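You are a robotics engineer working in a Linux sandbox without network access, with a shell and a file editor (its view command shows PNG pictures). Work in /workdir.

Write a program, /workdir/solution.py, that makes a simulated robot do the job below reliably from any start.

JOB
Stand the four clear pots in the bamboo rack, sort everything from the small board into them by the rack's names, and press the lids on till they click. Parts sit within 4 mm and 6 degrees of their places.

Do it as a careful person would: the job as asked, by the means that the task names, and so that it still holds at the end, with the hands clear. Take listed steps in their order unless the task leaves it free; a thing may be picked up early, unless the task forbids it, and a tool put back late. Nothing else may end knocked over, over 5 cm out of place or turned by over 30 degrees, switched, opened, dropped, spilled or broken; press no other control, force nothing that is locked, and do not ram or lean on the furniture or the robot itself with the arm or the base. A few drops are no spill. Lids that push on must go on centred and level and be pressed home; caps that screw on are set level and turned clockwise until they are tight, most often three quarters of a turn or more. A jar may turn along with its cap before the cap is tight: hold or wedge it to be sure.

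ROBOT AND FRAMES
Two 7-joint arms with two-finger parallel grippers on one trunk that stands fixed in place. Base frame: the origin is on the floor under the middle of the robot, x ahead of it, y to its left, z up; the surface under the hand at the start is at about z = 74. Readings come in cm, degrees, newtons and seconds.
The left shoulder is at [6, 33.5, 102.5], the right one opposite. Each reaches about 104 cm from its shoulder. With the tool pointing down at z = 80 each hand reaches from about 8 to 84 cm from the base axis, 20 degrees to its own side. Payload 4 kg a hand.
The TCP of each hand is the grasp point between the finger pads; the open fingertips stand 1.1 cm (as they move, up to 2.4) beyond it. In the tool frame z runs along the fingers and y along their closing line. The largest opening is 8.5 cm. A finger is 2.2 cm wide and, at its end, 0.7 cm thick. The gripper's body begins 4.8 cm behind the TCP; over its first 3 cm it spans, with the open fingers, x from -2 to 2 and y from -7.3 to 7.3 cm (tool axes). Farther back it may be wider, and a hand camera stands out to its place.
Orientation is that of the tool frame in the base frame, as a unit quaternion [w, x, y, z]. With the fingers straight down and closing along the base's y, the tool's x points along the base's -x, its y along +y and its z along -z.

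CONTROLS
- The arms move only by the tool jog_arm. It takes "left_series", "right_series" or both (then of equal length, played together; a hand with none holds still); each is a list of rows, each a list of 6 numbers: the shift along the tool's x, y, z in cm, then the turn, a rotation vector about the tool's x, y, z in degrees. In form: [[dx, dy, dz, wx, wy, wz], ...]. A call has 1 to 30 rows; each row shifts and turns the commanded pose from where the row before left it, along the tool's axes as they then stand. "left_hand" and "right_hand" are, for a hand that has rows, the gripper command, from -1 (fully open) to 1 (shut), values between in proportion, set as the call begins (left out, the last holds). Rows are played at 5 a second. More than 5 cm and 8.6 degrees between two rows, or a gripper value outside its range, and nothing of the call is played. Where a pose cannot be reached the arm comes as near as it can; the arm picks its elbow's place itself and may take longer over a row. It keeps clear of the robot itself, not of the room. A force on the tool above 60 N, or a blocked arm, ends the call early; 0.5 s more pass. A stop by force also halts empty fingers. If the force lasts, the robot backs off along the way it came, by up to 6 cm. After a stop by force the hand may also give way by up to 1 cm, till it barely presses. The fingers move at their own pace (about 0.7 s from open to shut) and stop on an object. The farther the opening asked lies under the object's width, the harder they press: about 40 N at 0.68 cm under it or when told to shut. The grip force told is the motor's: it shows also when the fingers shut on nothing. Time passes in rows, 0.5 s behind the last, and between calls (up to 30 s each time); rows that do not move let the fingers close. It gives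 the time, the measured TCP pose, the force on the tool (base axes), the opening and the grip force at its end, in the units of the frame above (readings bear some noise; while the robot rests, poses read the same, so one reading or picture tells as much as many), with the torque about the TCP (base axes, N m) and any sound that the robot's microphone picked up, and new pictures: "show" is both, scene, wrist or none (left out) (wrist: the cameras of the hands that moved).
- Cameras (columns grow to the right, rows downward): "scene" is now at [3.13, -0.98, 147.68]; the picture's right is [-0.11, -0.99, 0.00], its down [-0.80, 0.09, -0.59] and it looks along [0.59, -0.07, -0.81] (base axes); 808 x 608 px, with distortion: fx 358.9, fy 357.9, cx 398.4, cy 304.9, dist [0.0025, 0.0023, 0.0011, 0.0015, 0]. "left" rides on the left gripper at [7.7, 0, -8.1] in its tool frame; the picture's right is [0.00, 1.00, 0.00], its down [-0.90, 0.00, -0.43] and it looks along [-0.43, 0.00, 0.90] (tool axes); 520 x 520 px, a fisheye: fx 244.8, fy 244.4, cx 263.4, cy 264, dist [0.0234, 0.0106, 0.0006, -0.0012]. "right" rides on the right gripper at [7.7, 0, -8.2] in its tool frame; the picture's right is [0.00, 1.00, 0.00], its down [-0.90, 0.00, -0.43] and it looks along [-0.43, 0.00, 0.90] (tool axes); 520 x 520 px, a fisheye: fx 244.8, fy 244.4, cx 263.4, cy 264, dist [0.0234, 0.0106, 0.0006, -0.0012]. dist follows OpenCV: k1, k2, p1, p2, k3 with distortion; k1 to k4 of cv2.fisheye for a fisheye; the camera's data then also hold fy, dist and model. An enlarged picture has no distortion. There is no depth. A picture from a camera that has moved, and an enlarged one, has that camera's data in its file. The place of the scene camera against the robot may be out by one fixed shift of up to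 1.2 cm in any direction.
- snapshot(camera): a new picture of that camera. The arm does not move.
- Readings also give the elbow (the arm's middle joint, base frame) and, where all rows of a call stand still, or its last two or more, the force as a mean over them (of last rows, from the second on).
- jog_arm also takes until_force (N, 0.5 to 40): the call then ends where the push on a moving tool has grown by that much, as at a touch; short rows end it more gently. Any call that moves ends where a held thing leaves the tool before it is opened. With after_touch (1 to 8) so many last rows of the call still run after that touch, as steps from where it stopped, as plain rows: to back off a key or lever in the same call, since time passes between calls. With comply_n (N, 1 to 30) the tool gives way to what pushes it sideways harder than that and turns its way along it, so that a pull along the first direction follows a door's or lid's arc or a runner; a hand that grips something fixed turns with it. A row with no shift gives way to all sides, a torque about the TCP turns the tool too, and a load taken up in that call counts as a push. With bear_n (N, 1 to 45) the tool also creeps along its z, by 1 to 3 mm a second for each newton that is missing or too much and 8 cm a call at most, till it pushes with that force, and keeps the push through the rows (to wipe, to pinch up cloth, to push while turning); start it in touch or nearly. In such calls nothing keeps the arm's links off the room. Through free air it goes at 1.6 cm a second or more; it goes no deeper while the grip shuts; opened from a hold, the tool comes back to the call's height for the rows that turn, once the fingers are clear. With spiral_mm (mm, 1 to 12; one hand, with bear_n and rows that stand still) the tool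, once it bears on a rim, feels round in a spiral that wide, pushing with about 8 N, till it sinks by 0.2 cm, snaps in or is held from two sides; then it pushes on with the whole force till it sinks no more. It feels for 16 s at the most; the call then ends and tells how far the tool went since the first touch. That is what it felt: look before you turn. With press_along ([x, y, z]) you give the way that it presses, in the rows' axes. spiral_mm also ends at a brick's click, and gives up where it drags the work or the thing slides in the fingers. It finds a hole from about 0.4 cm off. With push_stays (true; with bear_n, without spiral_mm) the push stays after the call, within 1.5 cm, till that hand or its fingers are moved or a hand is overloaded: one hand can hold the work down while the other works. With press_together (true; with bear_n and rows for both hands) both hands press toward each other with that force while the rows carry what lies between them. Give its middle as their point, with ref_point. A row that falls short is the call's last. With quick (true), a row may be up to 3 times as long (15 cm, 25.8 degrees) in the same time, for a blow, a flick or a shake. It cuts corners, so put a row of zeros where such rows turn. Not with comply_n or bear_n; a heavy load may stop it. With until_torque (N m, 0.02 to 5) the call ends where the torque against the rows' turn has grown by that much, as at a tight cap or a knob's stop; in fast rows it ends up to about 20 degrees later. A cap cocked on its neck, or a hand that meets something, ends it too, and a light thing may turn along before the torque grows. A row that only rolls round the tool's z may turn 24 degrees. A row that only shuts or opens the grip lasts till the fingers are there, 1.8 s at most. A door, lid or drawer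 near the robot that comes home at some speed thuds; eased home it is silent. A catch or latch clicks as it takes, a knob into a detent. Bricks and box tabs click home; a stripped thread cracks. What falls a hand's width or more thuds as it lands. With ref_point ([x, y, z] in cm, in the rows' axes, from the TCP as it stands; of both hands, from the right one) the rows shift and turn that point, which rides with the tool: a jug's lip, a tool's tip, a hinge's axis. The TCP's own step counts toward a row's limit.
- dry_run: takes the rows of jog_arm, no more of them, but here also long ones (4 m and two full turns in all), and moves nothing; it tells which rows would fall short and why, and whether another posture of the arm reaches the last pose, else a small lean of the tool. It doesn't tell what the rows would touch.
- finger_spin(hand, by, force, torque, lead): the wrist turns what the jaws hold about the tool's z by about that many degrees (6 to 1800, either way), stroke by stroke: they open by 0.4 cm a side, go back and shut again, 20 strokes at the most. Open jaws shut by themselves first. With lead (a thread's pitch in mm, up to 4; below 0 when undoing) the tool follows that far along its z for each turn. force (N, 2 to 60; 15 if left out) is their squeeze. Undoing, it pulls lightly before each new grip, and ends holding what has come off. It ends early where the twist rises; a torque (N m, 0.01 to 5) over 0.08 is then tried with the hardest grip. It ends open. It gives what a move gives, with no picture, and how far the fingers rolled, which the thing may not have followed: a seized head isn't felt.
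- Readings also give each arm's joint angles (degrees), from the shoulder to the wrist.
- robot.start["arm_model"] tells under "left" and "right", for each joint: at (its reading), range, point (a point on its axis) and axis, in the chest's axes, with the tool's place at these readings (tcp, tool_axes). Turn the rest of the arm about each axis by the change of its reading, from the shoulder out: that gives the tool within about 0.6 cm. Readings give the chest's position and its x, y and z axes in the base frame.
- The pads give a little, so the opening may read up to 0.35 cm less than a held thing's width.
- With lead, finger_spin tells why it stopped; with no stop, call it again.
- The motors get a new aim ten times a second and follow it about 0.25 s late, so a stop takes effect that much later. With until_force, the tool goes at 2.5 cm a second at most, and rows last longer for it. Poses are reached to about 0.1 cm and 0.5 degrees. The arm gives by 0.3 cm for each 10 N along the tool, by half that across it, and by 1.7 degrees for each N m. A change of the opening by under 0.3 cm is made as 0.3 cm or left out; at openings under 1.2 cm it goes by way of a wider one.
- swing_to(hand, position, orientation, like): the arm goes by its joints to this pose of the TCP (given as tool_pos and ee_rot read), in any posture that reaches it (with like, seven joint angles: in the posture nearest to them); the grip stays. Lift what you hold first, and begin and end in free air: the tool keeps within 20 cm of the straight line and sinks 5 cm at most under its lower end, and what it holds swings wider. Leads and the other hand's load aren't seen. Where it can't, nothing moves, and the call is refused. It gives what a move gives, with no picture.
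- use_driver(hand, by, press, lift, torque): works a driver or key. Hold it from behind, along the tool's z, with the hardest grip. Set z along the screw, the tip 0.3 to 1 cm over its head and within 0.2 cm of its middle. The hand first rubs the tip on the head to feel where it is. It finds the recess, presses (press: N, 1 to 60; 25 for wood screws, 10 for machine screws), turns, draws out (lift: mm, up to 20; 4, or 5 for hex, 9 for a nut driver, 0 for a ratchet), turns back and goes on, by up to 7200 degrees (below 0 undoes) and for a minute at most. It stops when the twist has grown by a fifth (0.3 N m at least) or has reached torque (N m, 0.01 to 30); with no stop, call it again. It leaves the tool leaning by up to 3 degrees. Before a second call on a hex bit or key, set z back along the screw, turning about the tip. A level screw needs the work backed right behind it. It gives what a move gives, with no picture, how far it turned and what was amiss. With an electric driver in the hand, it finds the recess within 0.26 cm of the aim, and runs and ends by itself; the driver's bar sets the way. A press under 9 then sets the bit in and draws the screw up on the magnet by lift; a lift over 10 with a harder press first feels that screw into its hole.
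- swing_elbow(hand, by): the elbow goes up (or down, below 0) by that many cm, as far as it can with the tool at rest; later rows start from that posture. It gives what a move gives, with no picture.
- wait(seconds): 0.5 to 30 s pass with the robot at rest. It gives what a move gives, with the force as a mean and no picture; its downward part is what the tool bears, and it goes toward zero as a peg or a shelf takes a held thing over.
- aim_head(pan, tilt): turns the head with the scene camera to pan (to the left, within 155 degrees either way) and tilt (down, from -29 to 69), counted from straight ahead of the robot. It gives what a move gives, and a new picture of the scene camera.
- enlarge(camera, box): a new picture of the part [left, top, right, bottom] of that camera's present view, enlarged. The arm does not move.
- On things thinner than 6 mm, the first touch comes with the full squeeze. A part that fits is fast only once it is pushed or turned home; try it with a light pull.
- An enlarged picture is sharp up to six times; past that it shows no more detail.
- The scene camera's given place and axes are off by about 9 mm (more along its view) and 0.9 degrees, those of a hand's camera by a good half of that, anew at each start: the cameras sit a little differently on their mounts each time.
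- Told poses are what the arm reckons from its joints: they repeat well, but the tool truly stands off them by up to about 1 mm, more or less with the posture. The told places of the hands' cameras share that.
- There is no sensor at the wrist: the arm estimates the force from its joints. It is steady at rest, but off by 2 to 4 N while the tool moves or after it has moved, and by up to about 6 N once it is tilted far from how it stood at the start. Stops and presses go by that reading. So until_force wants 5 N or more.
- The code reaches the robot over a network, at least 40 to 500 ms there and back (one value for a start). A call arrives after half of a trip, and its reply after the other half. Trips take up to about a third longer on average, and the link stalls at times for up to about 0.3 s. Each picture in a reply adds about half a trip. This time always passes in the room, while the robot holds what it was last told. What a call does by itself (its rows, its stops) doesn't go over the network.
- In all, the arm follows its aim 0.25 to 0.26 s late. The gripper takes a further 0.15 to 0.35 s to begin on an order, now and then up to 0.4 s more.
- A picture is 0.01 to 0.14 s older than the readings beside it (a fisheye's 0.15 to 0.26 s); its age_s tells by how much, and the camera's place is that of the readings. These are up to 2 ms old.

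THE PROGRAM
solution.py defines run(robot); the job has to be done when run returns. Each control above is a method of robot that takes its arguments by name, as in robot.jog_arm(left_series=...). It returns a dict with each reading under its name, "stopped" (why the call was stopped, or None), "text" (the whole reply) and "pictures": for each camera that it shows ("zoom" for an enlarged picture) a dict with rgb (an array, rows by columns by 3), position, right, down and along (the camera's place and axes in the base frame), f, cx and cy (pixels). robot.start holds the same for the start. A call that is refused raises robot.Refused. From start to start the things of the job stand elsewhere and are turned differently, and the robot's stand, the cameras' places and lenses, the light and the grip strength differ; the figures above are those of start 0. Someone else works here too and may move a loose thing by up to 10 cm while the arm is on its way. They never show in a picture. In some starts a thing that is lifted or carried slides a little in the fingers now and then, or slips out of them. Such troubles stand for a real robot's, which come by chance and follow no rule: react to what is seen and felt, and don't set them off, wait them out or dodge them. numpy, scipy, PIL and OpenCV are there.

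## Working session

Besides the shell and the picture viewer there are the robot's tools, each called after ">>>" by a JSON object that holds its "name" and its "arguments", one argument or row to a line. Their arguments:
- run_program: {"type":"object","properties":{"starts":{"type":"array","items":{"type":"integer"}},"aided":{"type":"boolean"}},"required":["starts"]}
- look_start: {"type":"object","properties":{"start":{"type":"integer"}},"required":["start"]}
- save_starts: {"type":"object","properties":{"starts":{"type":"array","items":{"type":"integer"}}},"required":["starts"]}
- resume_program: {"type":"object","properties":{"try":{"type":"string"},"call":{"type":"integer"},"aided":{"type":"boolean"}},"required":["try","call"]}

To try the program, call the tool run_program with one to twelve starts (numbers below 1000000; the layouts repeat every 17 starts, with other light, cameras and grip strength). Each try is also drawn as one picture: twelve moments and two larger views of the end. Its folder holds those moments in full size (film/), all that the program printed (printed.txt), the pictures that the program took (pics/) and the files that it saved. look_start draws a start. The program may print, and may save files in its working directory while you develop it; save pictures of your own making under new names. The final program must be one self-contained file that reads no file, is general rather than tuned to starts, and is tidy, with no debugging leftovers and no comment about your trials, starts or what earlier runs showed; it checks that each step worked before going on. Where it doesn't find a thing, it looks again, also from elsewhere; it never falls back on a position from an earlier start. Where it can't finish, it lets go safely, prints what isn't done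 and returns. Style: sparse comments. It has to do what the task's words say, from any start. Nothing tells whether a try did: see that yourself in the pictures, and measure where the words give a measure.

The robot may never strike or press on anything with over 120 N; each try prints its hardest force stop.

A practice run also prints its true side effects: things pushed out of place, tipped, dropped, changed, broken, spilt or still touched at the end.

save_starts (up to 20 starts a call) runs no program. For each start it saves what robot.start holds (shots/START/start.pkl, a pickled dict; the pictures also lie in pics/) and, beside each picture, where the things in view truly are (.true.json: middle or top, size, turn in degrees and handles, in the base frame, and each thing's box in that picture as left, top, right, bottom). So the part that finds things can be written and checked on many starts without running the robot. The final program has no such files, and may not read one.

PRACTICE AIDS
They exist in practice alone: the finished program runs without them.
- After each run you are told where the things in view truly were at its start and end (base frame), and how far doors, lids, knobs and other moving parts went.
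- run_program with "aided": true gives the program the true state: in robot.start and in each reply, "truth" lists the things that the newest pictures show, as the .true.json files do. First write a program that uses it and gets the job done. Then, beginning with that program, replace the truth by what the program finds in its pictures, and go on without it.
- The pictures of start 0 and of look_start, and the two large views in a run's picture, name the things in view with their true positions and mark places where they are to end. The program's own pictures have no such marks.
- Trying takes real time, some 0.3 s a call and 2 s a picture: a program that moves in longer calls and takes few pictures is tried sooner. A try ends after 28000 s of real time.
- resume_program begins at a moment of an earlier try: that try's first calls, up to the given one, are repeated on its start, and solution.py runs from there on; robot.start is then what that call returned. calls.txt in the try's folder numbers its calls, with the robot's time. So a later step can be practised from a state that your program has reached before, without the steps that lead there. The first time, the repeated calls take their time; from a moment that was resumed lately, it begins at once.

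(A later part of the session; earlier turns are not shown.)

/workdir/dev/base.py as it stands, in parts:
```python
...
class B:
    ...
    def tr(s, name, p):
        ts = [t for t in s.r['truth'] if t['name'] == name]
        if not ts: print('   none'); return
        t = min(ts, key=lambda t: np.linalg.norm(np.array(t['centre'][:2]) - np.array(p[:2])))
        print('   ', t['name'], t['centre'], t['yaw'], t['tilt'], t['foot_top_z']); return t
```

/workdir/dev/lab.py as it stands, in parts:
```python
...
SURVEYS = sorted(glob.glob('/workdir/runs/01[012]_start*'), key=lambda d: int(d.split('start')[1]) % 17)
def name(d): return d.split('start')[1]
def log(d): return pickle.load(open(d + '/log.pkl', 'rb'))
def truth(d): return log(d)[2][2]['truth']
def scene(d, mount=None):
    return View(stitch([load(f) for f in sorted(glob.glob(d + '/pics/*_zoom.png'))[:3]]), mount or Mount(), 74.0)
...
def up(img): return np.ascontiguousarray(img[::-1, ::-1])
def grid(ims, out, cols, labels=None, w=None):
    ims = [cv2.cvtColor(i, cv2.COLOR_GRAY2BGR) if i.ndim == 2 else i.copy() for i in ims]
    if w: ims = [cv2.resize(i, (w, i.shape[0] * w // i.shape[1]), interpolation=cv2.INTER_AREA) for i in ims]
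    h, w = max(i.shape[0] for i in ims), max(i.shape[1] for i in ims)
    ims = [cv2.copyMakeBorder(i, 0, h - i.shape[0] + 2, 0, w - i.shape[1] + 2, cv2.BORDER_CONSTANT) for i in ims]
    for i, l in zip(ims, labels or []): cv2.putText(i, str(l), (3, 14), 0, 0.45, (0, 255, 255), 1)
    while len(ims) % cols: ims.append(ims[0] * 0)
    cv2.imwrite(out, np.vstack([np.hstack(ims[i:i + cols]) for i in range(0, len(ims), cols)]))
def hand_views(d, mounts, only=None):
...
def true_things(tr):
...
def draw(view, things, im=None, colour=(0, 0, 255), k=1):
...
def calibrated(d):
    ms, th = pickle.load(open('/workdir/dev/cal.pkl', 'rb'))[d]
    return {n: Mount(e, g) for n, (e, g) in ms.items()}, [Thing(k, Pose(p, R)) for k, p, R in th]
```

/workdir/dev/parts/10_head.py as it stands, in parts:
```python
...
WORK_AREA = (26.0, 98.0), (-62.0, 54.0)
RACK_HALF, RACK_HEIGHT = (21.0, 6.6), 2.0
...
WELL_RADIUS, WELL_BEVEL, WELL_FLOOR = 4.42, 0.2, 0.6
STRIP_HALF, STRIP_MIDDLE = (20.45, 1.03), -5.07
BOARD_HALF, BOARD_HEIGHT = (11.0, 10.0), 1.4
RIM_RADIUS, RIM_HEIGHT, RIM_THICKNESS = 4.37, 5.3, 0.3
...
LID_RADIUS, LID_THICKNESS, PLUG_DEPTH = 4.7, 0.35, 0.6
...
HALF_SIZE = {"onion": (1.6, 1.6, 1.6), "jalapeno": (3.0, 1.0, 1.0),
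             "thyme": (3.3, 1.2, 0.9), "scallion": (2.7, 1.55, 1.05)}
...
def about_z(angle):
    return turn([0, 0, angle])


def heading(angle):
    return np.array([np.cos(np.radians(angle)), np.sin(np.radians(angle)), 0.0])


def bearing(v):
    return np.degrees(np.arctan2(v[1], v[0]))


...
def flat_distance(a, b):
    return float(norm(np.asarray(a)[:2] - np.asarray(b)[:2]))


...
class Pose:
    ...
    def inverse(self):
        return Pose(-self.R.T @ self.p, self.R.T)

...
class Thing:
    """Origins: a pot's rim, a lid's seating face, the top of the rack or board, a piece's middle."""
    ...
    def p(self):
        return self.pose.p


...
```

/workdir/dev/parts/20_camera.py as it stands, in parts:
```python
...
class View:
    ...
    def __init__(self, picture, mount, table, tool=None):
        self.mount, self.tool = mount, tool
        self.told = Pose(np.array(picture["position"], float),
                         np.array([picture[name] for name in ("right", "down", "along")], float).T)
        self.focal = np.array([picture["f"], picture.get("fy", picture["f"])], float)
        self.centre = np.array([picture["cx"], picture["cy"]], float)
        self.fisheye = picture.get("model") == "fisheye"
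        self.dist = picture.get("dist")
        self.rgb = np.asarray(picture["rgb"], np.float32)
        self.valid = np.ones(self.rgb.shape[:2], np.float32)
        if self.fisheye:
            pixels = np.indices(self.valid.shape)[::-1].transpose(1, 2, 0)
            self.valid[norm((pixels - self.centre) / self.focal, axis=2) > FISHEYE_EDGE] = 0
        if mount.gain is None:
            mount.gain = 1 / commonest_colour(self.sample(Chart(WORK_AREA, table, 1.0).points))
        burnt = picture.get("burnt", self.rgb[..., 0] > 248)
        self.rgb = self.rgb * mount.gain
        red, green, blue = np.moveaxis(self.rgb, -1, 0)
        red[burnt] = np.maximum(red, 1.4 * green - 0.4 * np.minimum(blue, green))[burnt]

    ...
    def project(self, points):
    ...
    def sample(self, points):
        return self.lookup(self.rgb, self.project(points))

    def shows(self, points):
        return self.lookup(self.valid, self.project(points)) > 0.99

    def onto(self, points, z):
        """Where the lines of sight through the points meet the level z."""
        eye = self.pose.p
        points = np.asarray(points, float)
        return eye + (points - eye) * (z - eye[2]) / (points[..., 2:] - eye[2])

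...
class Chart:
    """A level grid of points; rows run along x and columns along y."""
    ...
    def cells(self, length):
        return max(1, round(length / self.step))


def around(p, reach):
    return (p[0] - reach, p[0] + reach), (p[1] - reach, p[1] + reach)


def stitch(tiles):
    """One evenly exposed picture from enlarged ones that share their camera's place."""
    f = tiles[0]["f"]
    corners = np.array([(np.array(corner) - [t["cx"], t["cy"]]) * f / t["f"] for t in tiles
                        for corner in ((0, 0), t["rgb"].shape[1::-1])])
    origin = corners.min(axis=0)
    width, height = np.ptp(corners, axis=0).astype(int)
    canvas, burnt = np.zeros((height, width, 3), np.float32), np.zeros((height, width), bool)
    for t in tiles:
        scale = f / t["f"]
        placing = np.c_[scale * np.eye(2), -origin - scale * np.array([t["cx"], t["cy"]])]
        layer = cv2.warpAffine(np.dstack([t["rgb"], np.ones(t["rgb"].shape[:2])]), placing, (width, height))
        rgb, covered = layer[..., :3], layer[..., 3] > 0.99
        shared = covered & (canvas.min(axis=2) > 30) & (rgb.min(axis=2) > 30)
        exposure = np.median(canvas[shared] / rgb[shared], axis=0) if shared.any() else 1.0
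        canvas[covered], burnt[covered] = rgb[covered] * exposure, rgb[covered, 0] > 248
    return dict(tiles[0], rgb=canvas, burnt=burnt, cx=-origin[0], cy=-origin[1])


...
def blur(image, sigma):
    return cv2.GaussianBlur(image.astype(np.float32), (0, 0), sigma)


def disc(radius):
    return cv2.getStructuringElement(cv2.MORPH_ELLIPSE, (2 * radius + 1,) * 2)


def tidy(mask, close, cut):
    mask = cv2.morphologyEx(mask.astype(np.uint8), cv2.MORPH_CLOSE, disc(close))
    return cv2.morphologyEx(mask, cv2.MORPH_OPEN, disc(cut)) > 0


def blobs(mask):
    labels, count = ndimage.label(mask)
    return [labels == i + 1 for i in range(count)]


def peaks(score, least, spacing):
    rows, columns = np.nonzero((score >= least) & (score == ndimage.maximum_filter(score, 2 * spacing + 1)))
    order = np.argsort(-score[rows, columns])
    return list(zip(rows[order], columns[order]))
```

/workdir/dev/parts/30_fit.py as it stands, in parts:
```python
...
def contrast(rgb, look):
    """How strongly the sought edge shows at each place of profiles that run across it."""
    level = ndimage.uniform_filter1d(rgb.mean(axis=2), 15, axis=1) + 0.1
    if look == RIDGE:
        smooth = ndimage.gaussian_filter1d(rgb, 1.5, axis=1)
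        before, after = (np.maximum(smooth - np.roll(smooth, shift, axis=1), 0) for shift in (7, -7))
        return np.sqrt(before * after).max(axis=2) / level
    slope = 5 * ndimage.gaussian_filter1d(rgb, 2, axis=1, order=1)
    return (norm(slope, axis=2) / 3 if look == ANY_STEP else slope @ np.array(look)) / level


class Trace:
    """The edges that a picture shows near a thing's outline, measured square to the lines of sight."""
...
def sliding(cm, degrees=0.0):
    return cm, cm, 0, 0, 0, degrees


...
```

View /workdir/dev/m0.png

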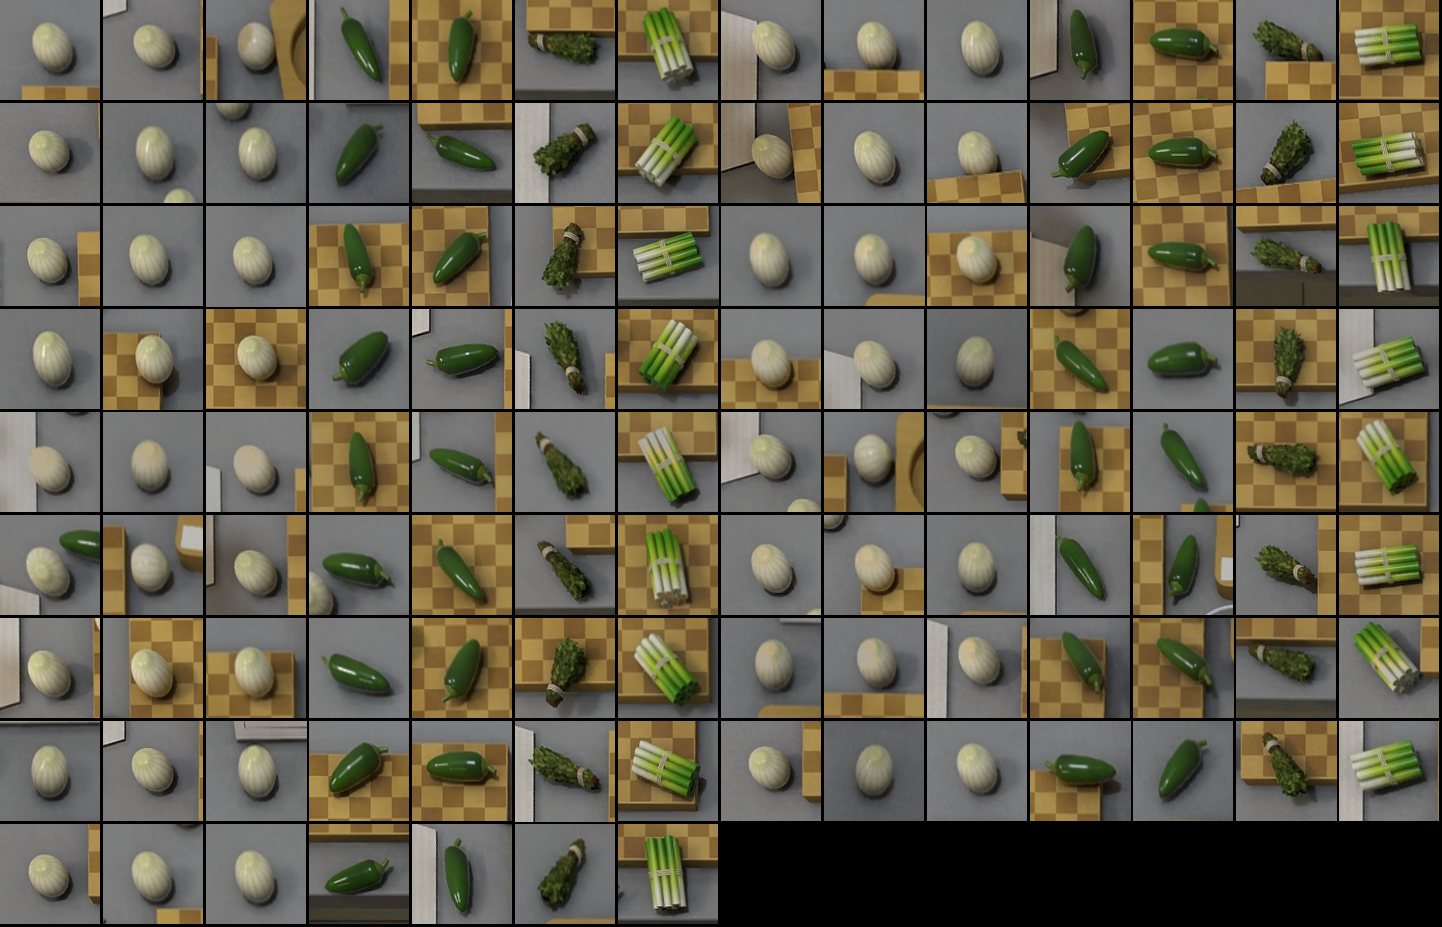

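```bash
cd /workdir/dev && cat > parts/40_find.py <<'E'


# ---------------------------------------------------------------- finding things

class Colours:
    """Which materials the colours could be."""

    def __init__(self, rgb):
        red, self.light, blue = np.moveaxis(np.log(np.maximum(rgb, 0) + 0.04), -1, 0)
        self.red, self.blue = red, blue = red - self.light, blue - self.light
        self.wood = (red > 0.09) & (blue < -0.38)
        self.teal = (red < -0.35) & (blue > red + 0.15)
        self.leaf = (red < 0.03 - 0.04 * (blue + 0.45)) & (blue < -0.42) & ~self.teal
        self.paper = (self.light + 2 * (red - blue) > 0.3) & (blue > -0.33) & (red > -0.05)
        self.cream = (blue < -0.12) & (blue > -0.5) & (red > -0.12) & (red < 0.02 - 0.25 * blue) & (self.light > -0.5)


def box(half_u, half_v, u0=0.0, v0=0.0):
    return lambda u, v: (np.abs(u - u0) < half_u) & (np.abs(v - v0) < half_v)


def frame(half_u, half_v, width):
    return lambda u, v: box(half_u + width, half_v + width)(u, v) & ~box(half_u, half_v)(u, v)


def band(inner, outer):
    return lambda u, v: (np.hypot(u, v) >= inner) & (np.hypot(u, v) < outer)


def matches(chart, layers, reach, least, spacing, yaws=(0,)):
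    """Poses, best first, where the weighted means of (image, shape, weight) layers add up to enough."""
    x, y = chart.step * np.mgrid[-chart.cells(reach):chart.cells(reach) + 1, -chart.cells(reach):chart.cells(reach) + 1]
    scores = np.zeros((len(yaws),) + chart.points.shape[:2], np.float32)
    for score, yaw in zip(scores, yaws):
        c, s, _ = heading(yaw)
        for image, shape, weight in layers:
            kernel = shape(c * x + s * y, c * y - s * x).astype(np.float32)
            score += cv2.filter2D(image.astype(np.float32), -1, weight * kernel / kernel.sum(), borderType=cv2.BORDER_CONSTANT)
    best, found = scores.max(axis=0), []
    for row, column in peaks(best, least, chart.cells(spacing / 2)):
        pose = Pose(chart.points[row, column], about_z(yaws[scores[:, row, column].argmax()]))
        if all(flat_distance(pose.p, other.p) > spacing for _, other in found):
            found.append((float(best[row, column]), pose))
    return found


def find_table(view, z):
    """The part of the work area that is table top; a wall rises from its right edge."""
    chart = Chart(WORK_AREA, z, 0.25)
    blue = Colours(blur(view.sample(chart.points), 1)).blue
    rows, columns = np.percentile(blue, 70, axis=1), np.percentile(blue[chart.cells(20):], 85, axis=0)
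    near, right = (np.argmax(profile > min(profile[:4].mean() * 0.6, -0.1)) for profile in (rows, columns))
    return (chart.points[near, 0, 0], WORK_AREA[0][1]), (chart.points[0, right, 1], WORK_AREA[1][1])


def find_sheets(view, area, z):
    """The ends of the bottom edges of sheets that stand on the table."""
    chart = Chart((area[0], (area[1][0] + 2, area[1][1] + 12)), z, 0.25)
    paper = Colours(blur(view.sample(chart.points), 1)).paper
    edges = []
    for blob in blobs(tidy(np.pad(paper, 8, "edge"), 3, 1)[8:-8, 8:-8]):
        columns = np.flatnonzero(blob.any(axis=0))
        if not blob[-1].any() or len(columns) < chart.cells(8):
            continue
        front = chart.points[blob.argmax(axis=0)[columns], columns]
        lines = [np.abs((front - a) @ heading(yaw)) < 0.5 for a in front[::4] for yaw in range(-30, 31)]
        edge = front[max(lines, key=np.count_nonzero)]
        line = np.polyfit(edge[:, 1], edge[:, 0], 1)
        edges.append([np.array([np.polyval(line, y), y, z]) for y in edge[[0, -1], 1]])
    return edges


def find_rack(view, area, z):
    chart = Chart(area, z + RACK_HEIGHT, 0.5)
    colours = Colours(blur(view.sample(chart.points), 0.5))
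    layers = [(colours.wood | colours.teal, box(*RACK_HALF), 0.6), (colours.wood, frame(*RACK_HALF, 1.5), -0.6),
              (colours.paper, box(*STRIP_HALF, v0=STRIP_MIDDLE), 0.7), (colours.paper, box(*RACK_HALF), -0.5)]
    found = matches(chart, layers, 24, 0.35, 30, range(-180, 1, 3))
    return confirmed(view, "rack", found[:1], sliding(0.5, 1.5), 0.3)


def find_board(view, area, z):
    chart = Chart(area, z + BOARD_HEIGHT, 0.5)
    wood = Colours(blur(view.sample(chart.points), 0.5)).wood
    layers = [(wood, box(*BOARD_HALF), 1), (wood, frame(*BOARD_HALF, 1.5), -1)]
    return confirmed(view, "board", matches(chart, layers, 17, 0.55, 30, range(-90, 90, 3))[:1], sliding(0.5, 2), 0.4)


def find_pots(view, area, z):
    chart = Chart(area, z + RIM_HEIGHT + WELL_FLOOR / 2, 0.12)
    rgb = blur(view.sample(chart.points), 0.7)
    ridge = np.tanh(cv2.morphologyEx(rgb, cv2.MORPH_TOPHAT, disc(3)).max(axis=2) / (rgb.mean(axis=2) + 0.1) / 0.15)
    layers = [(ridge, band(RIM_RADIUS - 0.2, RIM_RADIUS + 0.2), 1), (ridge, band(RIM_RADIUS - 1, RIM_RADIUS + 1), -1)]
    return confirmed(view, "pot", matches(chart, layers, 5.5, 0.1, 6)[:8], (0.5, 0.5, 0.5, 4, 4, 0), 0.6)


def find_lids(view, area, z):
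    chart = Chart(area, z, 0.25)
    teal = Colours(blur(view.sample(chart.points), 0.7)).teal
    layers = [(teal, band(0, LID_RADIUS - 0.2), 1), (teal, band(LID_RADIUS, LID_RADIUS + 1), -0.5)]
    return confirmed(view, "lid", matches(chart, layers, 6, 0.55, 6), (0.5, 0.5, 1, 4, 4, 0), 0.5)


def confirmed(view, kind, guesses, slack, least):
    fits = [fit(view, Thing(kind, pose), slack) for _, pose in guesses]
    return [Thing(kind, seen.pose) for seen in fits if seen.support > least and seen.shown > 0.4]


def find_onions(view, area, z):
    chart = Chart(area, z + HALF_SIZE["onion"][2], 0.15)
    cream = Colours(blur(view.sample(chart.points), 1)).cream & view.shows(chart.points)
    layers = [(cream, band(0, 1.3), 1), (cream, band(2.2, 2.8), -0.5)]
    onions = confirmed(view, "onion", matches(chart, layers, 3, 0.4, 2)[:12], sliding(0.4), 0.55)
    return [onion for i, onion in enumerate(onions) if all(flat_distance(onion.p, other.p) > 2 for other in onions[:i])]


def find_greens(view, area, z):
    """Jalapenos, thyme and scallions, each with its x axis along its length."""
    coarse = Chart(area, z + 1.0, 0.3)
    leaf = Colours(view.sample(coarse.points)).leaf & view.shows(coarse.points)
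    found = []
    for _, spot in matches(coarse, [(leaf, band(0, 1.2), 1)], 1.5, 0.45, 2):
        if not any(covers(piece, spot.p, 0.4) for piece in found):
            piece = shape_of_green(view, Chart(around(spot.p, 6.5), coarse.z, 0.13), found)
            found += [piece] if piece else []
    return found


def covers(piece, points, margin):
    local = piece.pose.inverse() @ points
    return box(*np.add(HALF_SIZE[piece.kind][:2], margin))(local[..., 0], local[..., 1])


def shape_of_green(view, chart, others):
    colours = Colours(blur(view.sample(chart.points), 0.8))
    free = view.shows(chart.points)
    for other in others:
        free &= ~covers(other, chart.points, 0.2)
    leaf = colours.leaf & free
    middle = leaf & (norm(chart.points - chart.points.mean(axis=(0, 1)), axis=2) < 1.8)
    if middle.sum() < 60:
        return None
    if np.percentile(colours.light[middle], 75) > 0.0:
        kind, white = "scallion", (colours.blue > -0.6) & (colours.light > 0.2) & (colours.red < 0.09) & (colours.blue < -0.06)
        layers = [(leaf, box(1.6, 1.6, -1.1), 1), (white | leaf, box(2.7, 1.6), 1), (leaf, frame(2.7, 1.6, 0.6), -1)]
    else:
        kind = "jalapeno" if np.median(colours.red[middle]) < -0.2 else "thyme"
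        layers = [(leaf, box(2.7, 0.9), 1.5), (leaf, frame(2.9, 1.2, 0.7), -0.7)]
    poses = [pose for _, pose in matches(chart, layers, 4.2, 0.6, 3, range(0, 360 if kind == "scallion" else 180, 5))]
    pieces = [Thing(kind, pose) for pose in poses if covers(Thing(kind, pose), chart.points.mean(axis=(0, 1)), 0.5)]
    return pieces[0] if pieces else None
E
cat > t6.py <<'E'
from lab import *
import time
ims=[]
for d in SURVEYS:
    m,th=calibrated(d); v=scene(d,m['scene']); T=true_things(truth(d)); t0=time.time()
    area=find_table(v,74); sh=find_sheets(v,area,74)
    found=find_rack(v,area,74)+find_board(v,area,74); t1=time.time()
    found+=find_pots(v,area,74)+find_lids(v,area,74.8)+find_onions(v,area,74)+find_greens(v,area,74)
    s=''
    for t in T:
        c=[flat_distance(v.onto(f.p,t.p[2]),t.p) for f in found if f.kind==t.kind]
        if not c or min(c)>0.45: s+=f' {t.kind}:{min(c+[99]):.1f}'
    ex=[(f.kind,f.p[:2].round().tolist()) for f in found if f.kind!='board' and not any(t.kind==f.kind and flat_distance(v.onto(f.p,t.p[2]),t.p)<2 for t in T)]
    print(name(d),area[0][0],area[1][0],sum(f.kind=='board' for f in found),s,'extra',ex,f'{t1-t0:.1f} {time.time()-t1:.1f}s')
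    im=draw(v,found)
    for a,b in sh+[[np.array([area[0][0],area[1][0],74]),np.array([98,area[1][0],74])],[np.array([area[0][0],area[1][0],74]),np.array([area[0][0],54,74])]]:
        cv2.line(im,*[tuple(q) for q in v.project(np.array([a,b])).astype(int).tolist()],(255,0,255),3)
    ims.append(im)
grid(ims,'m0.png',3,[name(d) for d in SURVEYS],w=640)
E
python3 t6.py
```

```text
0 26.0 -54.5 1  thyme:0.5 scallion:1.0 extra [('onion', [39.0, 19.0])] 0.7 0.9s
18 26.0 -49.5 1  jalapeno:0.6 jalapeno:0.7 thyme:0.6 scallion:0.5 lid:0.5 extra [] 0.8 0.8s
19 26.0 -59.25 1  scallion:0.5 extra [] 0.7 0.9s
20 26.0 -49.0 0  onion:0.5 onion:12.2 extra [('onion', [47.0, 27.0])] 0.8 0.9s
21 26.0 -58.5 1  onion:0.5 onion:0.5 onion:0.5 extra [('onion', [88.0, -14.0]), ('onion', [74.0, -6.0]), ('jalapeno', [65.0, -51.0])] 0.8 1.2s
22 26.0 -49.25 1  onion:15.1 extra [] 0.7 0.8s
23 26.0 -54.25 1  thyme:0.6 extra [] 0.7 0.9s
24 26.0 -54.0 0  onion:12.3 onion:0.6 jalapeno:0.7 extra [] 0.7 0.9s
25 26.0 -53.75 0  onion:6.7 onion:0.5 onion:0.7 thyme:1.0 scallion:0.9 lid:0.5 lid:0.5 extra [] 0.7 0.9s
26 26.0 -54.25 0  onion:6.3 jalapeno:0.7 extra [('onion', [75.0, 7.0])] 0.7 0.9s
27 26.0 -49.0 0  onion:0.7 onion:0.5 onion:0.7 jalapeno:0.5 jalapeno:0.8 thyme:1.2 scallion:0.5 lid:0.5 lid:0.6 extra [] 0.7 0.8s
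11 26.0 -54.0 0  onion:6.9 extra [] 0.7 0.8s
12 26.0 -49.0 0  onion:0.6 onion:7.9 onion:22.0 jalapeno:0.6 scallion:0.6 extra [] 0.7 1.2s
30 26.0 -54.75 0  onion:13.7 onion:0.6 jalapeno:0.7 jalapeno:0.8 thyme:0.6 scallion:1.5 lid:0.5 lid:0.7 extra [] 0.7 1.0s
31 26.0 -54.0 0  jalapeno:0.5 jalapeno:0.5 extra [] 0.7 0.8s
32 26.0 -54.25 0  jalapeno:0.5 thyme:0.5 extra [('onion', [83.0, 2.0])] 0.7 0.8s
33 26.0 -59.0 1  jalapeno:0.6 thyme:1.1 scallion:0.8 extra [] 0.7 0.9s
```

View /workdir/dev/m0.png

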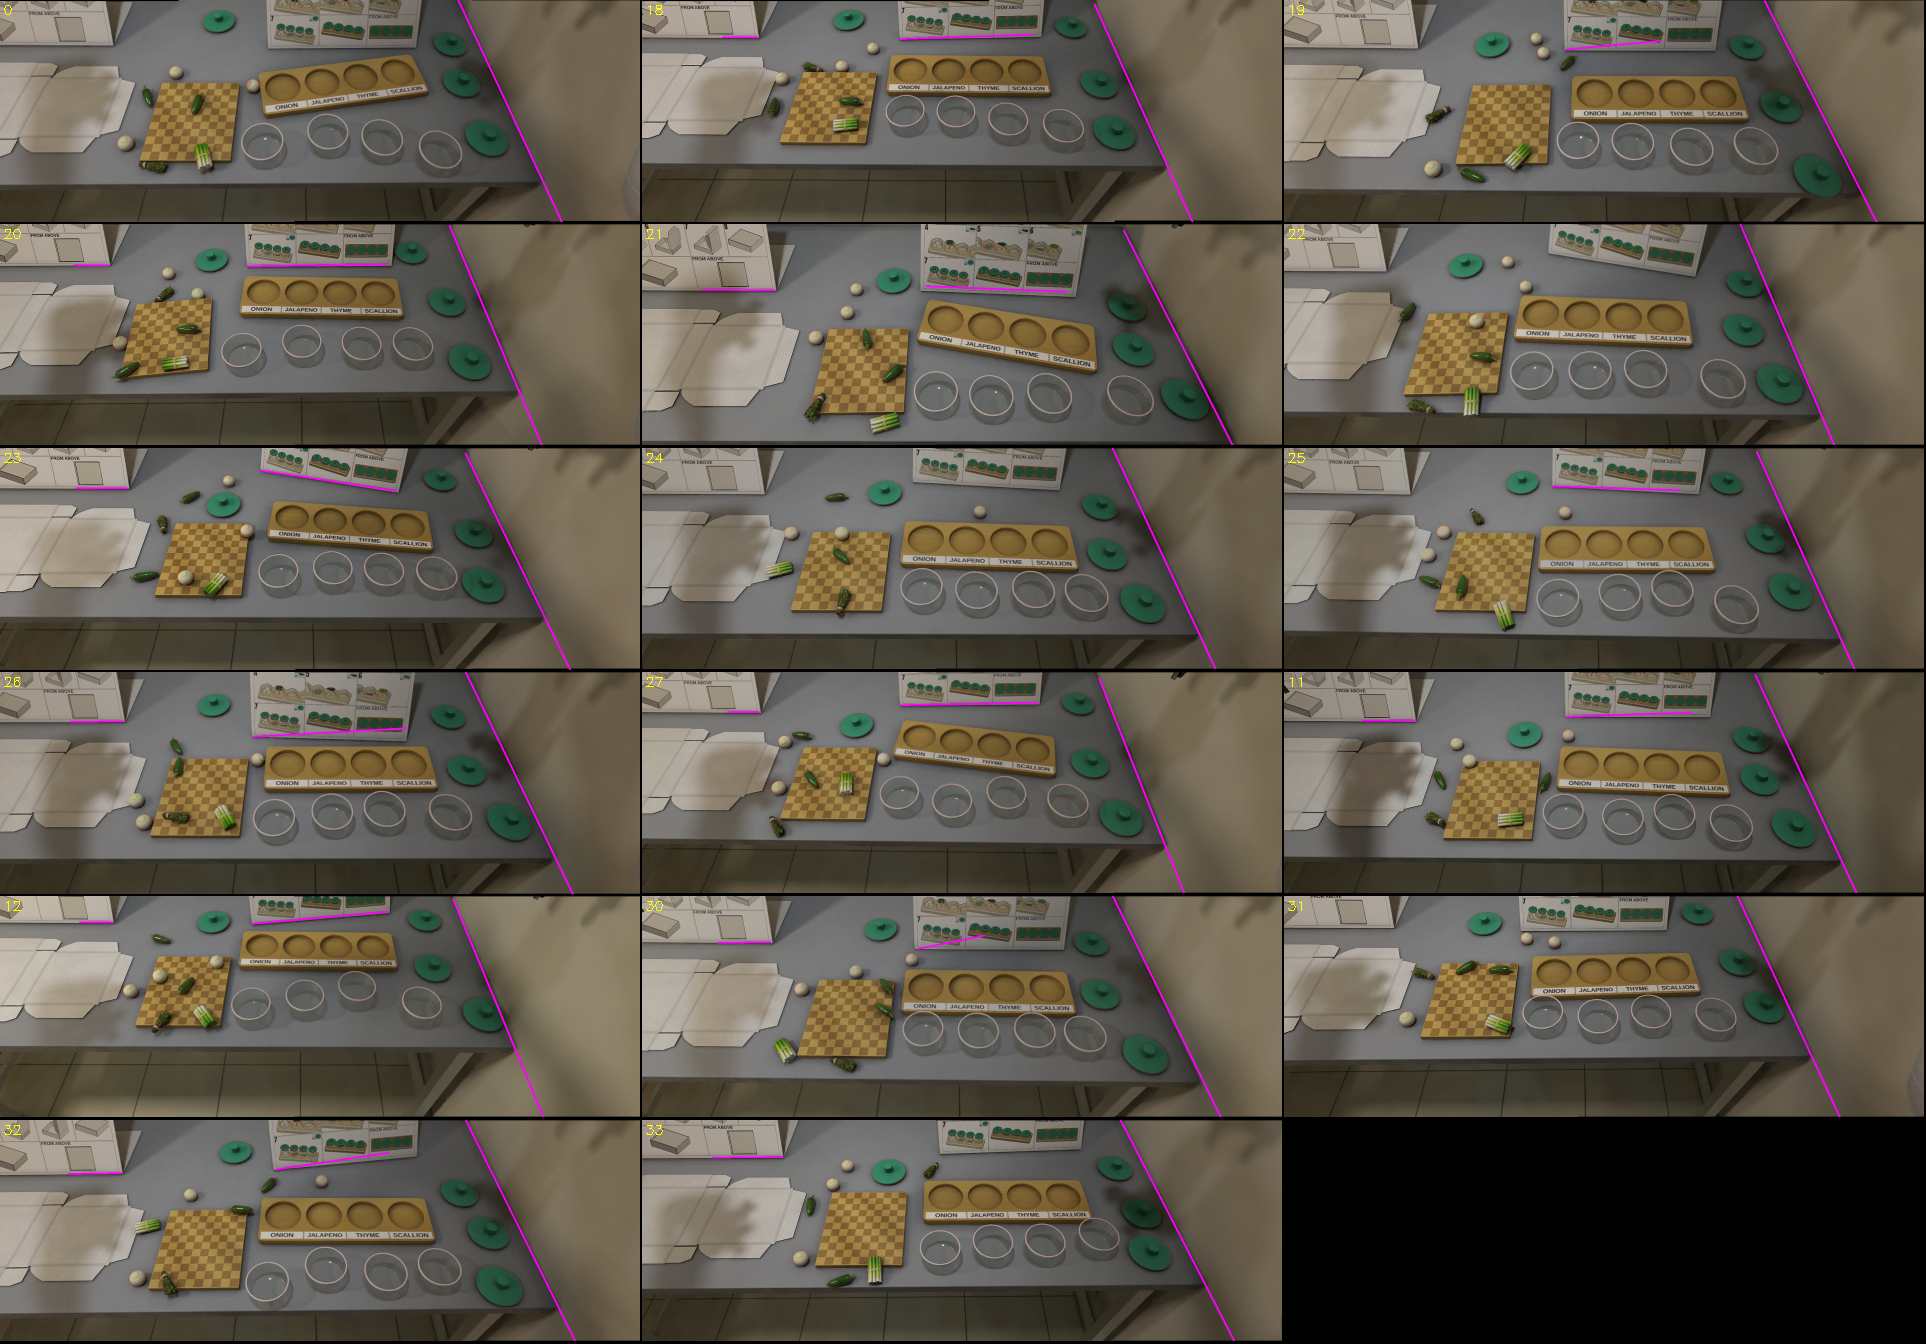

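```bash
cd /workdir/dev && cat > t7.py <<'E'
from lab import *
ims=[]
for d in [x for x in SURVEYS if name(x) in sys.argv[1:]]:
    m,th=calibrated(d); v=scene(d,m['scene'])
    ch=Chart(((26,98),(-62,64)),75,0.2); c=Colours(blur(v.sample(ch.points),1))
    im=np.zeros(c.red.shape+(3,),np.uint8)
    for k,col in (('paper',(255,255,255)),('cream',(0,0,255)),('wood',(0,160,220)),('leaf',(0,255,0)),('teal',(255,200,0))): im[getattr(c,k)]=col
    g=lambda a,lo,hi: cv2.applyColorMap(np.clip((a-lo)/(hi-lo)*255,0,255).astype(np.uint8),cv2.COLORMAP_TURBO)
    ims+=[up(im),up(g(c.blue,-0.4,0.1)),up(g(c.red,-0.1,0.2))]
grid(ims,'m0.png',3)
E
python3 t7.py 0 21 12 30
```

```text
(no output)
```

View /workdir/dev/m0.png

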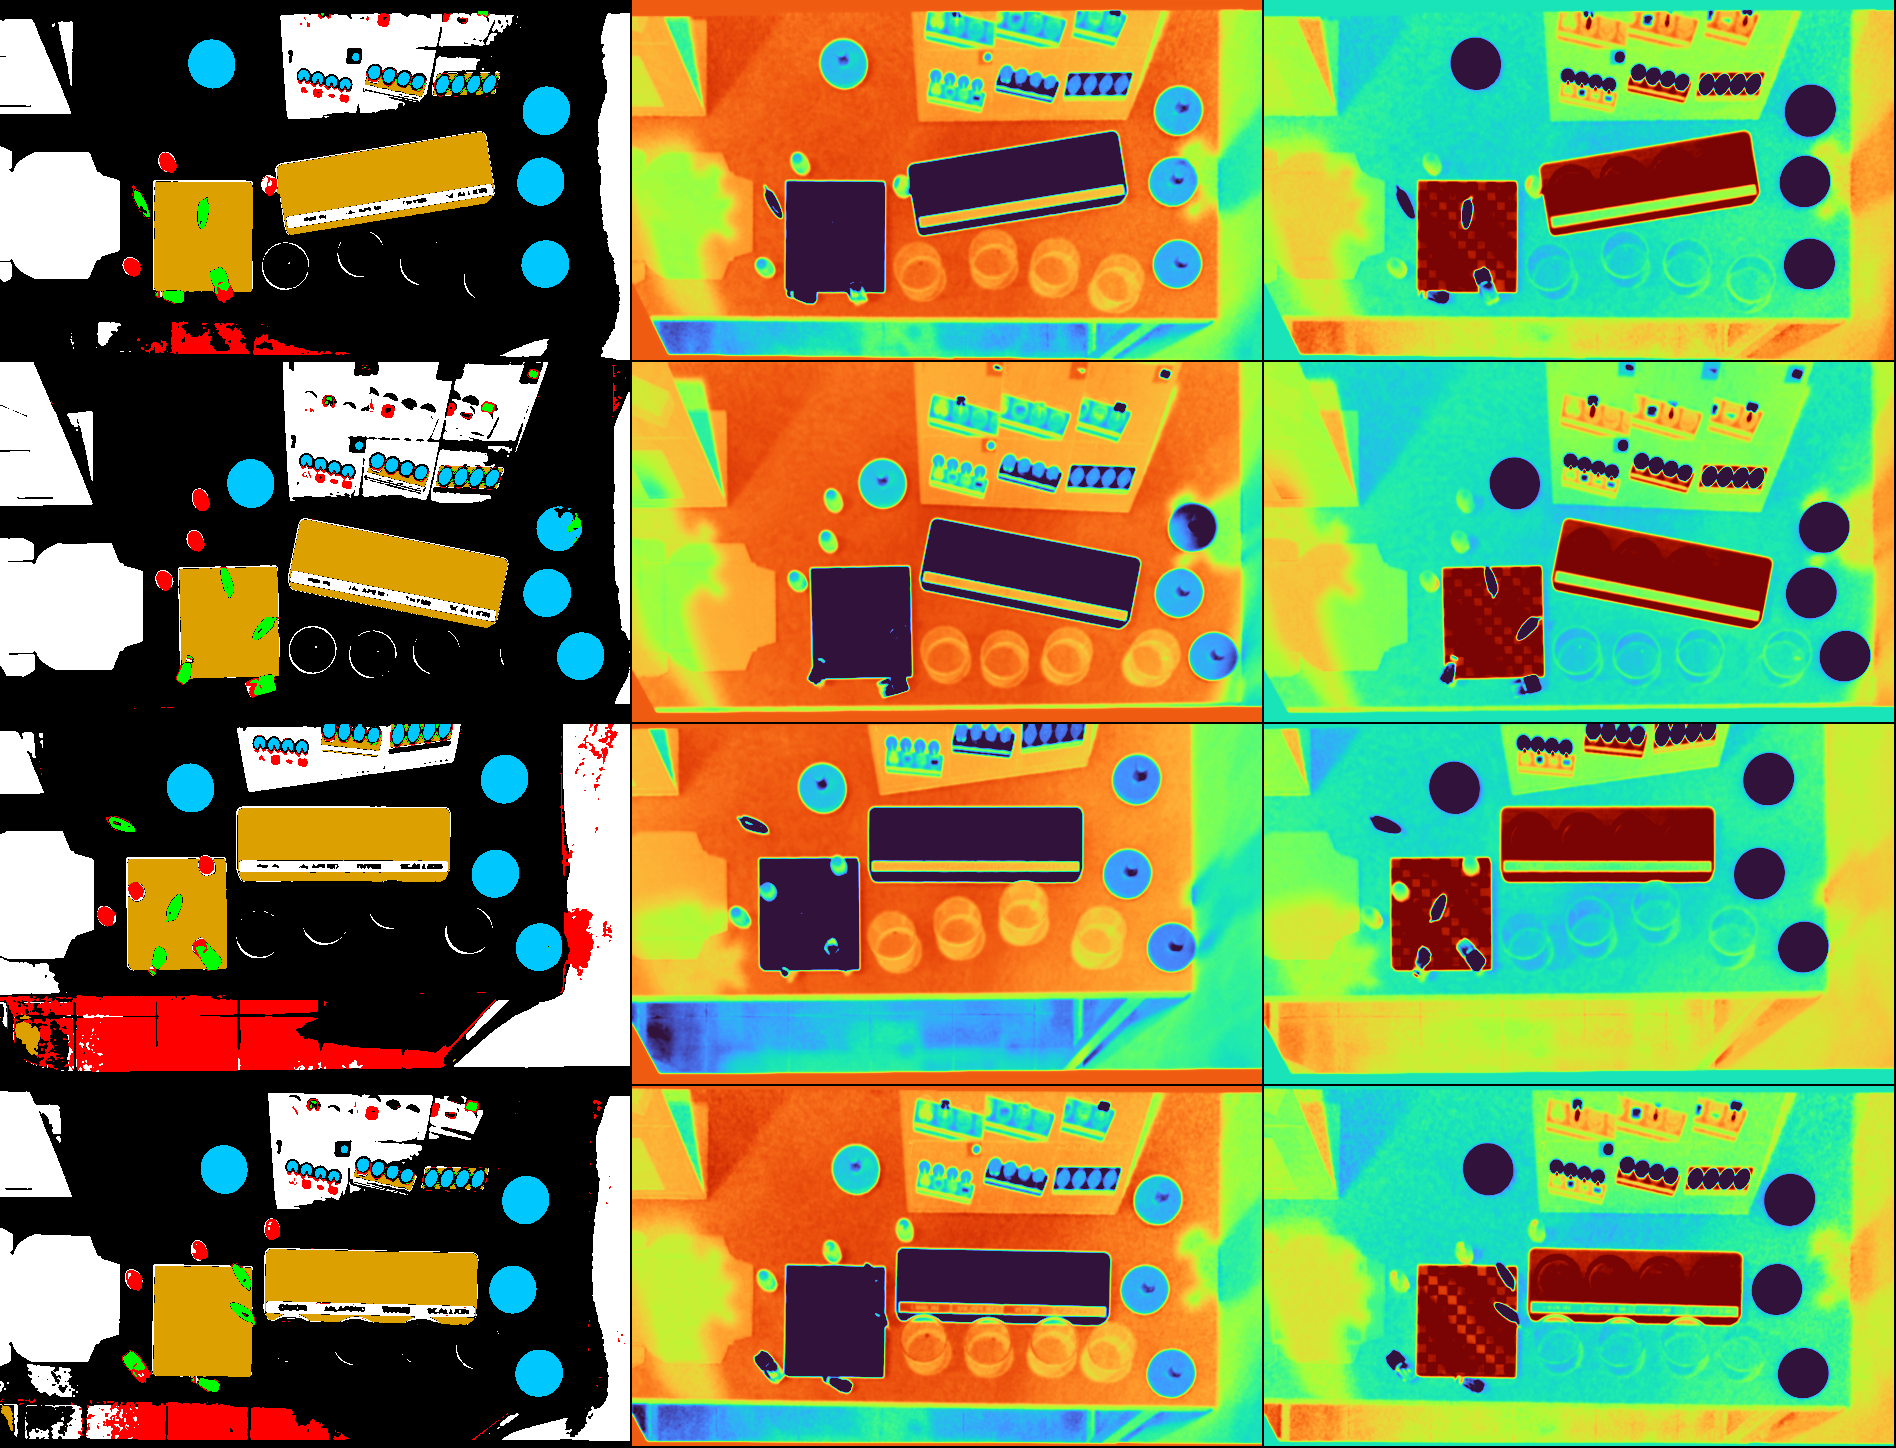

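```bash
cd /workdir/dev && cat > t8.py <<'E'
from lab import *
for d in SURVEYS:
    m,th=calibrated(d); v=scene(d,m['scene']); T=true_things(truth(d))
    ch=Chart(((26,80),(0,54)),75.4,0.1); w=tidy(Colours(blur(v.sample(ch.points),1)).wood,1,8)
    n,l,s,c=cv2.connectedComponentsWithStats(w.astype(np.uint8)); k=1+s[1:,4].argmax()
    r=cv2.minAreaRect(np.argwhere(l==k).astype(np.float32))
    chart=Chart(WORK_AREA,75.4,.5); wood=Colours(blur(v.sample(chart.points),.5)).wood
    g=matches(chart,[(wood, box(*BOARD_HALF), 1), (wood, frame(*BOARD_HALF, 1.5), -1)],17,0.3,30,range(-90,90,3))[0]
    f=fit(v,Thing('board',g[1]),sliding(.5,2))
    print(name(d),np.array(r[1])/10,round(r[2],1),round(g[0],2),round(bearing(g[1].R[:,0])),round(f.support,2),'onions',[round(fit(v,t,sliding(.4)).support,2) for t in T if t.kind=='onion'], np.array([fit(v,t,sliding(.4)).pose.p-t.p for t in T if t.kind=='onion']).mean(0)[:2])
E
python3 t8.py | sed 's/np.float64//g;s/np.float32//g'
```

```text
0 [19.57 21.86] 89.6 0.9 0 0.41 onions [(0.58), (0.63), (0.6)] [ 0.23 -0.17]
18 [19.67 22.45] 89.6 0.85 -3 0.42 onions [(0.57), (0.63), (0.65)] [ 0.19 -0.33]
19 [21.94 19.54] 1.0 0.91 3 0.41 onions [(0.65), (0.61), (0.68)] [-0.04 -0.11]
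20 [22.35 19.97] 6.3 0.83 6 0.39 onions [(0.81), (0.7), (0.55)] [-0.37 -0.14]
21 [21.89 19.57] 1.2 0.89 3 0.42 onions [(0.71), (0.67), (0.65)] [-0.43  0.25]
22 [21.89 19.66] 2.0 0.89 3 0.4 onions [(0.6), (0.58), (0.61)] [-0.4   0.07]
23 [19.7 22. ] 90.0 0.84 3 0.41 onions [(0.67), (0.77), (0.78)] [-0.02 -0.18]
24 [21.8 19.5] 0.0 0.88 0 0.36 onions [(0.61), (0.61), (0.61)] [-0.47 -0.03]
25 [21.88 19.69] 0.6 0.9 3 0.38 onions [(0.5), (0.54), (0.62)] [-0.62  0.08]
26 [19.88 21.92] 89.4 0.84 -3 0.39 onions [(0.46), (0.66), (0.67)] [ 0.31 -0.01]
27 [21.98 19.67] 0.6 0.87 3 0.39 onions [(0.66), (0.73), (0.6)] [-0.56  0.16]
11 [19.7 21.8] 90.0 0.88 -3 0.36 onions [(0.64), (0.68), (0.61)] [-0.37 -0.09]
12 [22.09 19.68] 0.5 0.77 3 0.38 onions [(0.54), (0.69), (0.62)] [-0.52  0.07]
30 [19.6  21.96] 89.2 0.91 -3 0.38 onions [(0.57), (0.54), (0.6)] [ 0.37 -0.28]
31 [19.6 22. ] 90.0 0.82 -3 0.39 onions [(0.64), (0.69), (0.71)] [-0.08 -0.03]
32 [19.7 21.9] 90.0 0.89 -3 0.37 onions [(0.63), (0.64), (0.58)] [ 0.09 -0.03]
33 [19.5 22. ] 90.0 0.93 0 0.41 onions [(0.69), (0.62), (0.62)] [-0.31  0.05]
```

```bash
cd /workdir/dev && cat > t8.py <<'E'
from lab import *
import lab
res=[]
for d in SURVEYS[:9]:
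    m,th=calibrated(d); v=scene(d,m['scene']); hv=hand_views(d,m)
    lab.BOARD_HALF=(10.4,9.8)
    b=find_board(v,WORK_AREA,74)
    if not b: print('none'); continue
    out=[]
    for w in [v]+hv[:4]:
        f=fit(w,b[0],sliding(.4,1)); tr=Trace(w,'board',f.pose,0.8)
        L=tr.local[tr.index]; o=[]
        for ax,s in product((0,1),(1,-1)):
            k=(np.abs(L[:,ax]*s-lab.BOARD_HALF[ax])<.01)&(tr.weight>.5)
            o.append(np.median(tr.offset[k]) if k.sum()>6 else np.nan)
        if f.shown>.6: out.append(f'{f.support:.2f} {np.array(o)}')
    print(name(d),round(bearing(b[0].pose.R[:,0]),1),b[0].p[:2],out)
E
python3 t8.py
```

```text
0 -0.3 [50.89 23.15] ['0.52 [ 0.03  0.05 -0.21 -0.  ]', '0.32 [ 0.71  0.02 -0.12 -0.58]']
18 -0.5 [56.04 28.13] ['0.58 [-0.01  0.27 -0.   -0.32]', '0.41 [ 0.6   0.01   nan -0.03]']
19 1.1 [51.46 16.89] ['0.69 [ 0.04  0.51 -0.05 -0.04]', '0.29 [ 0.6   0.01   nan -0.07]']
20 -83.9 [55.64 31.13] ['0.42 [  nan -0.    0.01  0.02]']
21 1.3 [45.96 18.02] ['0.61 [ 0.    0.21 -0.05 -0.04]', '0.34 [ 0.74  0.   -0.09 -0.04]']
22 2.0 [49.24 28.57] ['0.49 [ 0.05  0.29 -0.   -0.28]', '0.26 [ 0.67  0.03   nan -0.09]']
23 -0.2 [55.81 23.15] ['0.53 [-0.01  0.55 -0.   -0.2 ]', '0.31 [ 0.     nan   nan -0.03]']
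24 0.2 [50.27 23.46] ['0.48 [ 0.04  0.49 -0.22  0.  ]', '0.33 [  nan   nan   nan -0.45]']
25 0.6 [50.17 23.52] ['0.47 [ 0.04  0.49 -0.17 -0.  ]', '0.26 [ nan  nan  nan -0.4]']
```

```bash
cd /workdir/dev && python3 - <<'E'
s=open('parts/10_head.py').read()
s=s.replace('BOARD_HALF, BOARD_HEIGHT = (11.0, 10.0), 1.4','BOARD_HALF, BOARD_HEIGHT = (10.7, 9.7), 1.4')
open('parts/10_head.py','w').write(s)
s=open('parts/20_camera.py').read()
s=s.replace('self.valid = np.ones(self.rgb.shape[:2], np.float32)','self.valid = np.float32(picture.get("covered", np.ones(self.rgb.shape[:2])))')
s=s.replace('return dict(tiles[0], rgb=canvas, burnt=burnt, cx','return dict(tiles[0], rgb=canvas, burnt=burnt, covered=canvas.any(axis=2), cx')
open('parts/20_camera.py','w').write(s)
s=open('parts/30_fit.py').read()
s=s.replace('norm(slope, axis=2) / 3 if','norm(slope, axis=2) / 2 if')
open('parts/30_fit.py','w').write(s)
s=open('parts/40_find.py').read()
a=s.index('def find_table'); b=s.index('def find_rack')
s=s[:a]+'''def find_table(view, z):
    """The part of the work area that is table top, which is bluer than floor and wall."""
    chart = Chart(WORK_AREA, z, 0.25)
    blue = np.where(view.shows(chart.points), Colours(blur(view.sample(chart.points), 1)).blue, -0.3)
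    edges = []
    for profile in np.percentile(blue, 85, axis=1), np.percentile(blue[chart.cells(20):], 85, axis=0):
        rise = (profile[4:] - profile[:-4])[:chart.cells(24)] * (profile[4:][:chart.cells(24)] > -0.1)
        edges.append(rise.argmax() + 2 if rise.max() > 0.035 else 0)
    near, right, _ = chart.points[tuple(edges)]
    return (near, WORK_AREA[0][1]), (right, WORK_AREA[1][1])


def find_sheets(view, area, z):
    """The ends of the bottom edges of sheets that stand on the table and hide its far part."""
    chart = Chart((area[0], (area[1][0] + 2, area[1][1] + 12)), z, 0.25)
    colours = Colours(blur(view.sample(chart.points), 1))
    warmth = colours.red - colours.blue
    table = ndimage.median_filter(np.percentile(warmth[chart.cells(5):], 15, axis=0), chart.cells(10))
    paper = (warmth > np.minimum(table, 0.04) + 0.05) & (colours.light > -0.3) & ~colours.wood
    edges = []
    for blob in blobs(tidy(paper, 2, 3)):
        columns = np.flatnonzero(blob.any(axis=0))
        if not blob[-chart.cells(5):].any() or len(columns) < chart.cells(12):
            continue
        front = chart.points[blob.argmax(axis=0)[columns], columns]
        lines = [np.abs((front - a) @ heading(yaw)) < 0.4 for a in front[::4] for yaw in range(-30, 31)]
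        edge = front[max(lines, key=np.count_nonzero)]
        edge = max(np.split(edge, np.flatnonzero(np.diff(edge[:, 1]) > 12) + 1), key=len)
        line = np.polyfit(edge[:, 1], edge[:, 0], 1)
        edges.append([np.array([np.polyval(line, y), y, z]) for y in edge[[0, -1], 1]])
    return edges


'''+s[b:]
s=s.replace('sliding(0.5, 2), 0.4)','sliding(0.5, 2), 0.3)').replace('sliding(0.4), 0.55)','sliding(0.4), 0.45)')
s=s.replace('self.teal = (red < -0.35) & (blue > red + 0.15)','self.teal = (red < -0.35) & (blue > np.minimum(red + 0.1, -0.6))')
open('parts/40_find.py','w').write(s)
E
python3 t6.py
```

```text
0 34.5 -54.25 1  scallion:1.1 extra [('onion', [39.0, 19.0]), ('onion', [93.0, -13.0]), ('onion', [78.0, -5.0])] 0.7 0.8s
18 39.75 -49.5 1  jalapeno:0.5 jalapeno:0.7 thyme:0.5 scallion:0.6 lid:0.5 extra [('onion', [49.0, 25.0]), ('onion', [86.0, 7.0]), ('onion', [86.0, 2.0])] 0.7 0.8s
19 34.25 -59.25 1  scallion:0.5 extra [('onion', [40.0, 14.0]), ('onion', [94.0, 0.0]), ('onion', [79.0, -8.0])] 0.7 0.9s
20 39.5 -49.0 1  onion:0.5 extra [('onion', [47.0, 27.0]), ('onion', [84.0, 9.0]), ('onion', [84.0, 4.0])] 0.7 0.8s
21 29.0 -58.5 1  onion:0.5 onion:0.5 onion:0.5 extra [('onion', [88.0, -14.0]), ('onion', [33.0, 13.0]), ('onion', [74.0, -6.0]), ('onion', [76.0, -0.0])] 0.7 1.0s
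22 34.25 -48.75 1  extra [('onion', [35.0, 23.0]), ('onion', [84.0, -1.0])] 0.7 0.8s
23 39.75 -54.25 1  thyme:0.6 extra [('onion', [49.0, 18.0]), ('onion', [90.0, 1.0]), ('onion', [92.0, 6.0])] 0.7 0.8s
24 34.0 -53.75 1  onion:0.6 jalapeno:0.6 extra [('onion', [84.0, -3.0])] 0.7 0.8s
25 34.0 -53.75 1  onion:0.8 onion:0.5 onion:0.7 thyme:1.1 scallion:0.9 lid:0.5 lid:0.5 extra [('onion', [40.0, 19.0]), ('onion', [84.0, -1.0])] 0.7 0.8s
26 34.5 -54.25 1  jalapeno:0.6 extra [('onion', [88.0, -6.0]), ('onion', [45.0, 18.0]), ('onion', [74.0, 7.0])] 0.7 1.0s
27 39.0 -49.0 1  onion:0.7 onion:0.7 jalapeno:0.5 jalapeno:0.8 thyme:1.4 scallion:0.5 lid:0.5 lid:0.6 extra [('onion', [52.0, 24.0]), ('onion', [90.0, 9.0])] 0.7 0.8s
11 34.25 -54.0 1  extra [('onion', [97.0, -12.0]), ('onion', [43.0, 20.0]), ('onion', [81.0, 1.0]), ('onion', [81.0, -4.0])] 0.7 0.8s
12 44.25 -49.0 1  onion:0.6 onion:0.6 jalapeno:0.6 scallion:0.5 extra [('onion', [53.0, 23.0])] 0.7 0.8s
30 34.25 -54.5 1  onion:0.5 onion:0.6 jalapeno:0.7 jalapeno:0.8 thyme:0.6 scallion:1.5 lid:0.5 lid:0.7 extra [('onion', [92.0, -10.0]), ('onion', [40.0, 35.0]), ('onion', [77.0, -3.0]), ('onion', [79.0, 3.0])] 0.7 0.9s
31 39.5 -54.0 1  jalapeno:0.5 jalapeno:0.5 extra [('onion', [48.0, 18.0]), ('onion', [83.0, 3.0]), ('onion', [84.0, 8.0])] 0.7 0.8s
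32 34.5 -54.25 1  thyme:0.5 scallion:0.5 extra [('onion', [81.0, -4.0]), ('onion', [83.0, 2.0])] 0.7 0.8s
33 39.0 -58.75 1  jalapeno:0.5 jalapeno:0.7 thyme:1.1 scallion:0.7 extra [('onion', [41.0, 14.0]), ('onion', [86.0, -12.0]), ('onion', [86.0, -6.0])] 0.7 0.8s
```

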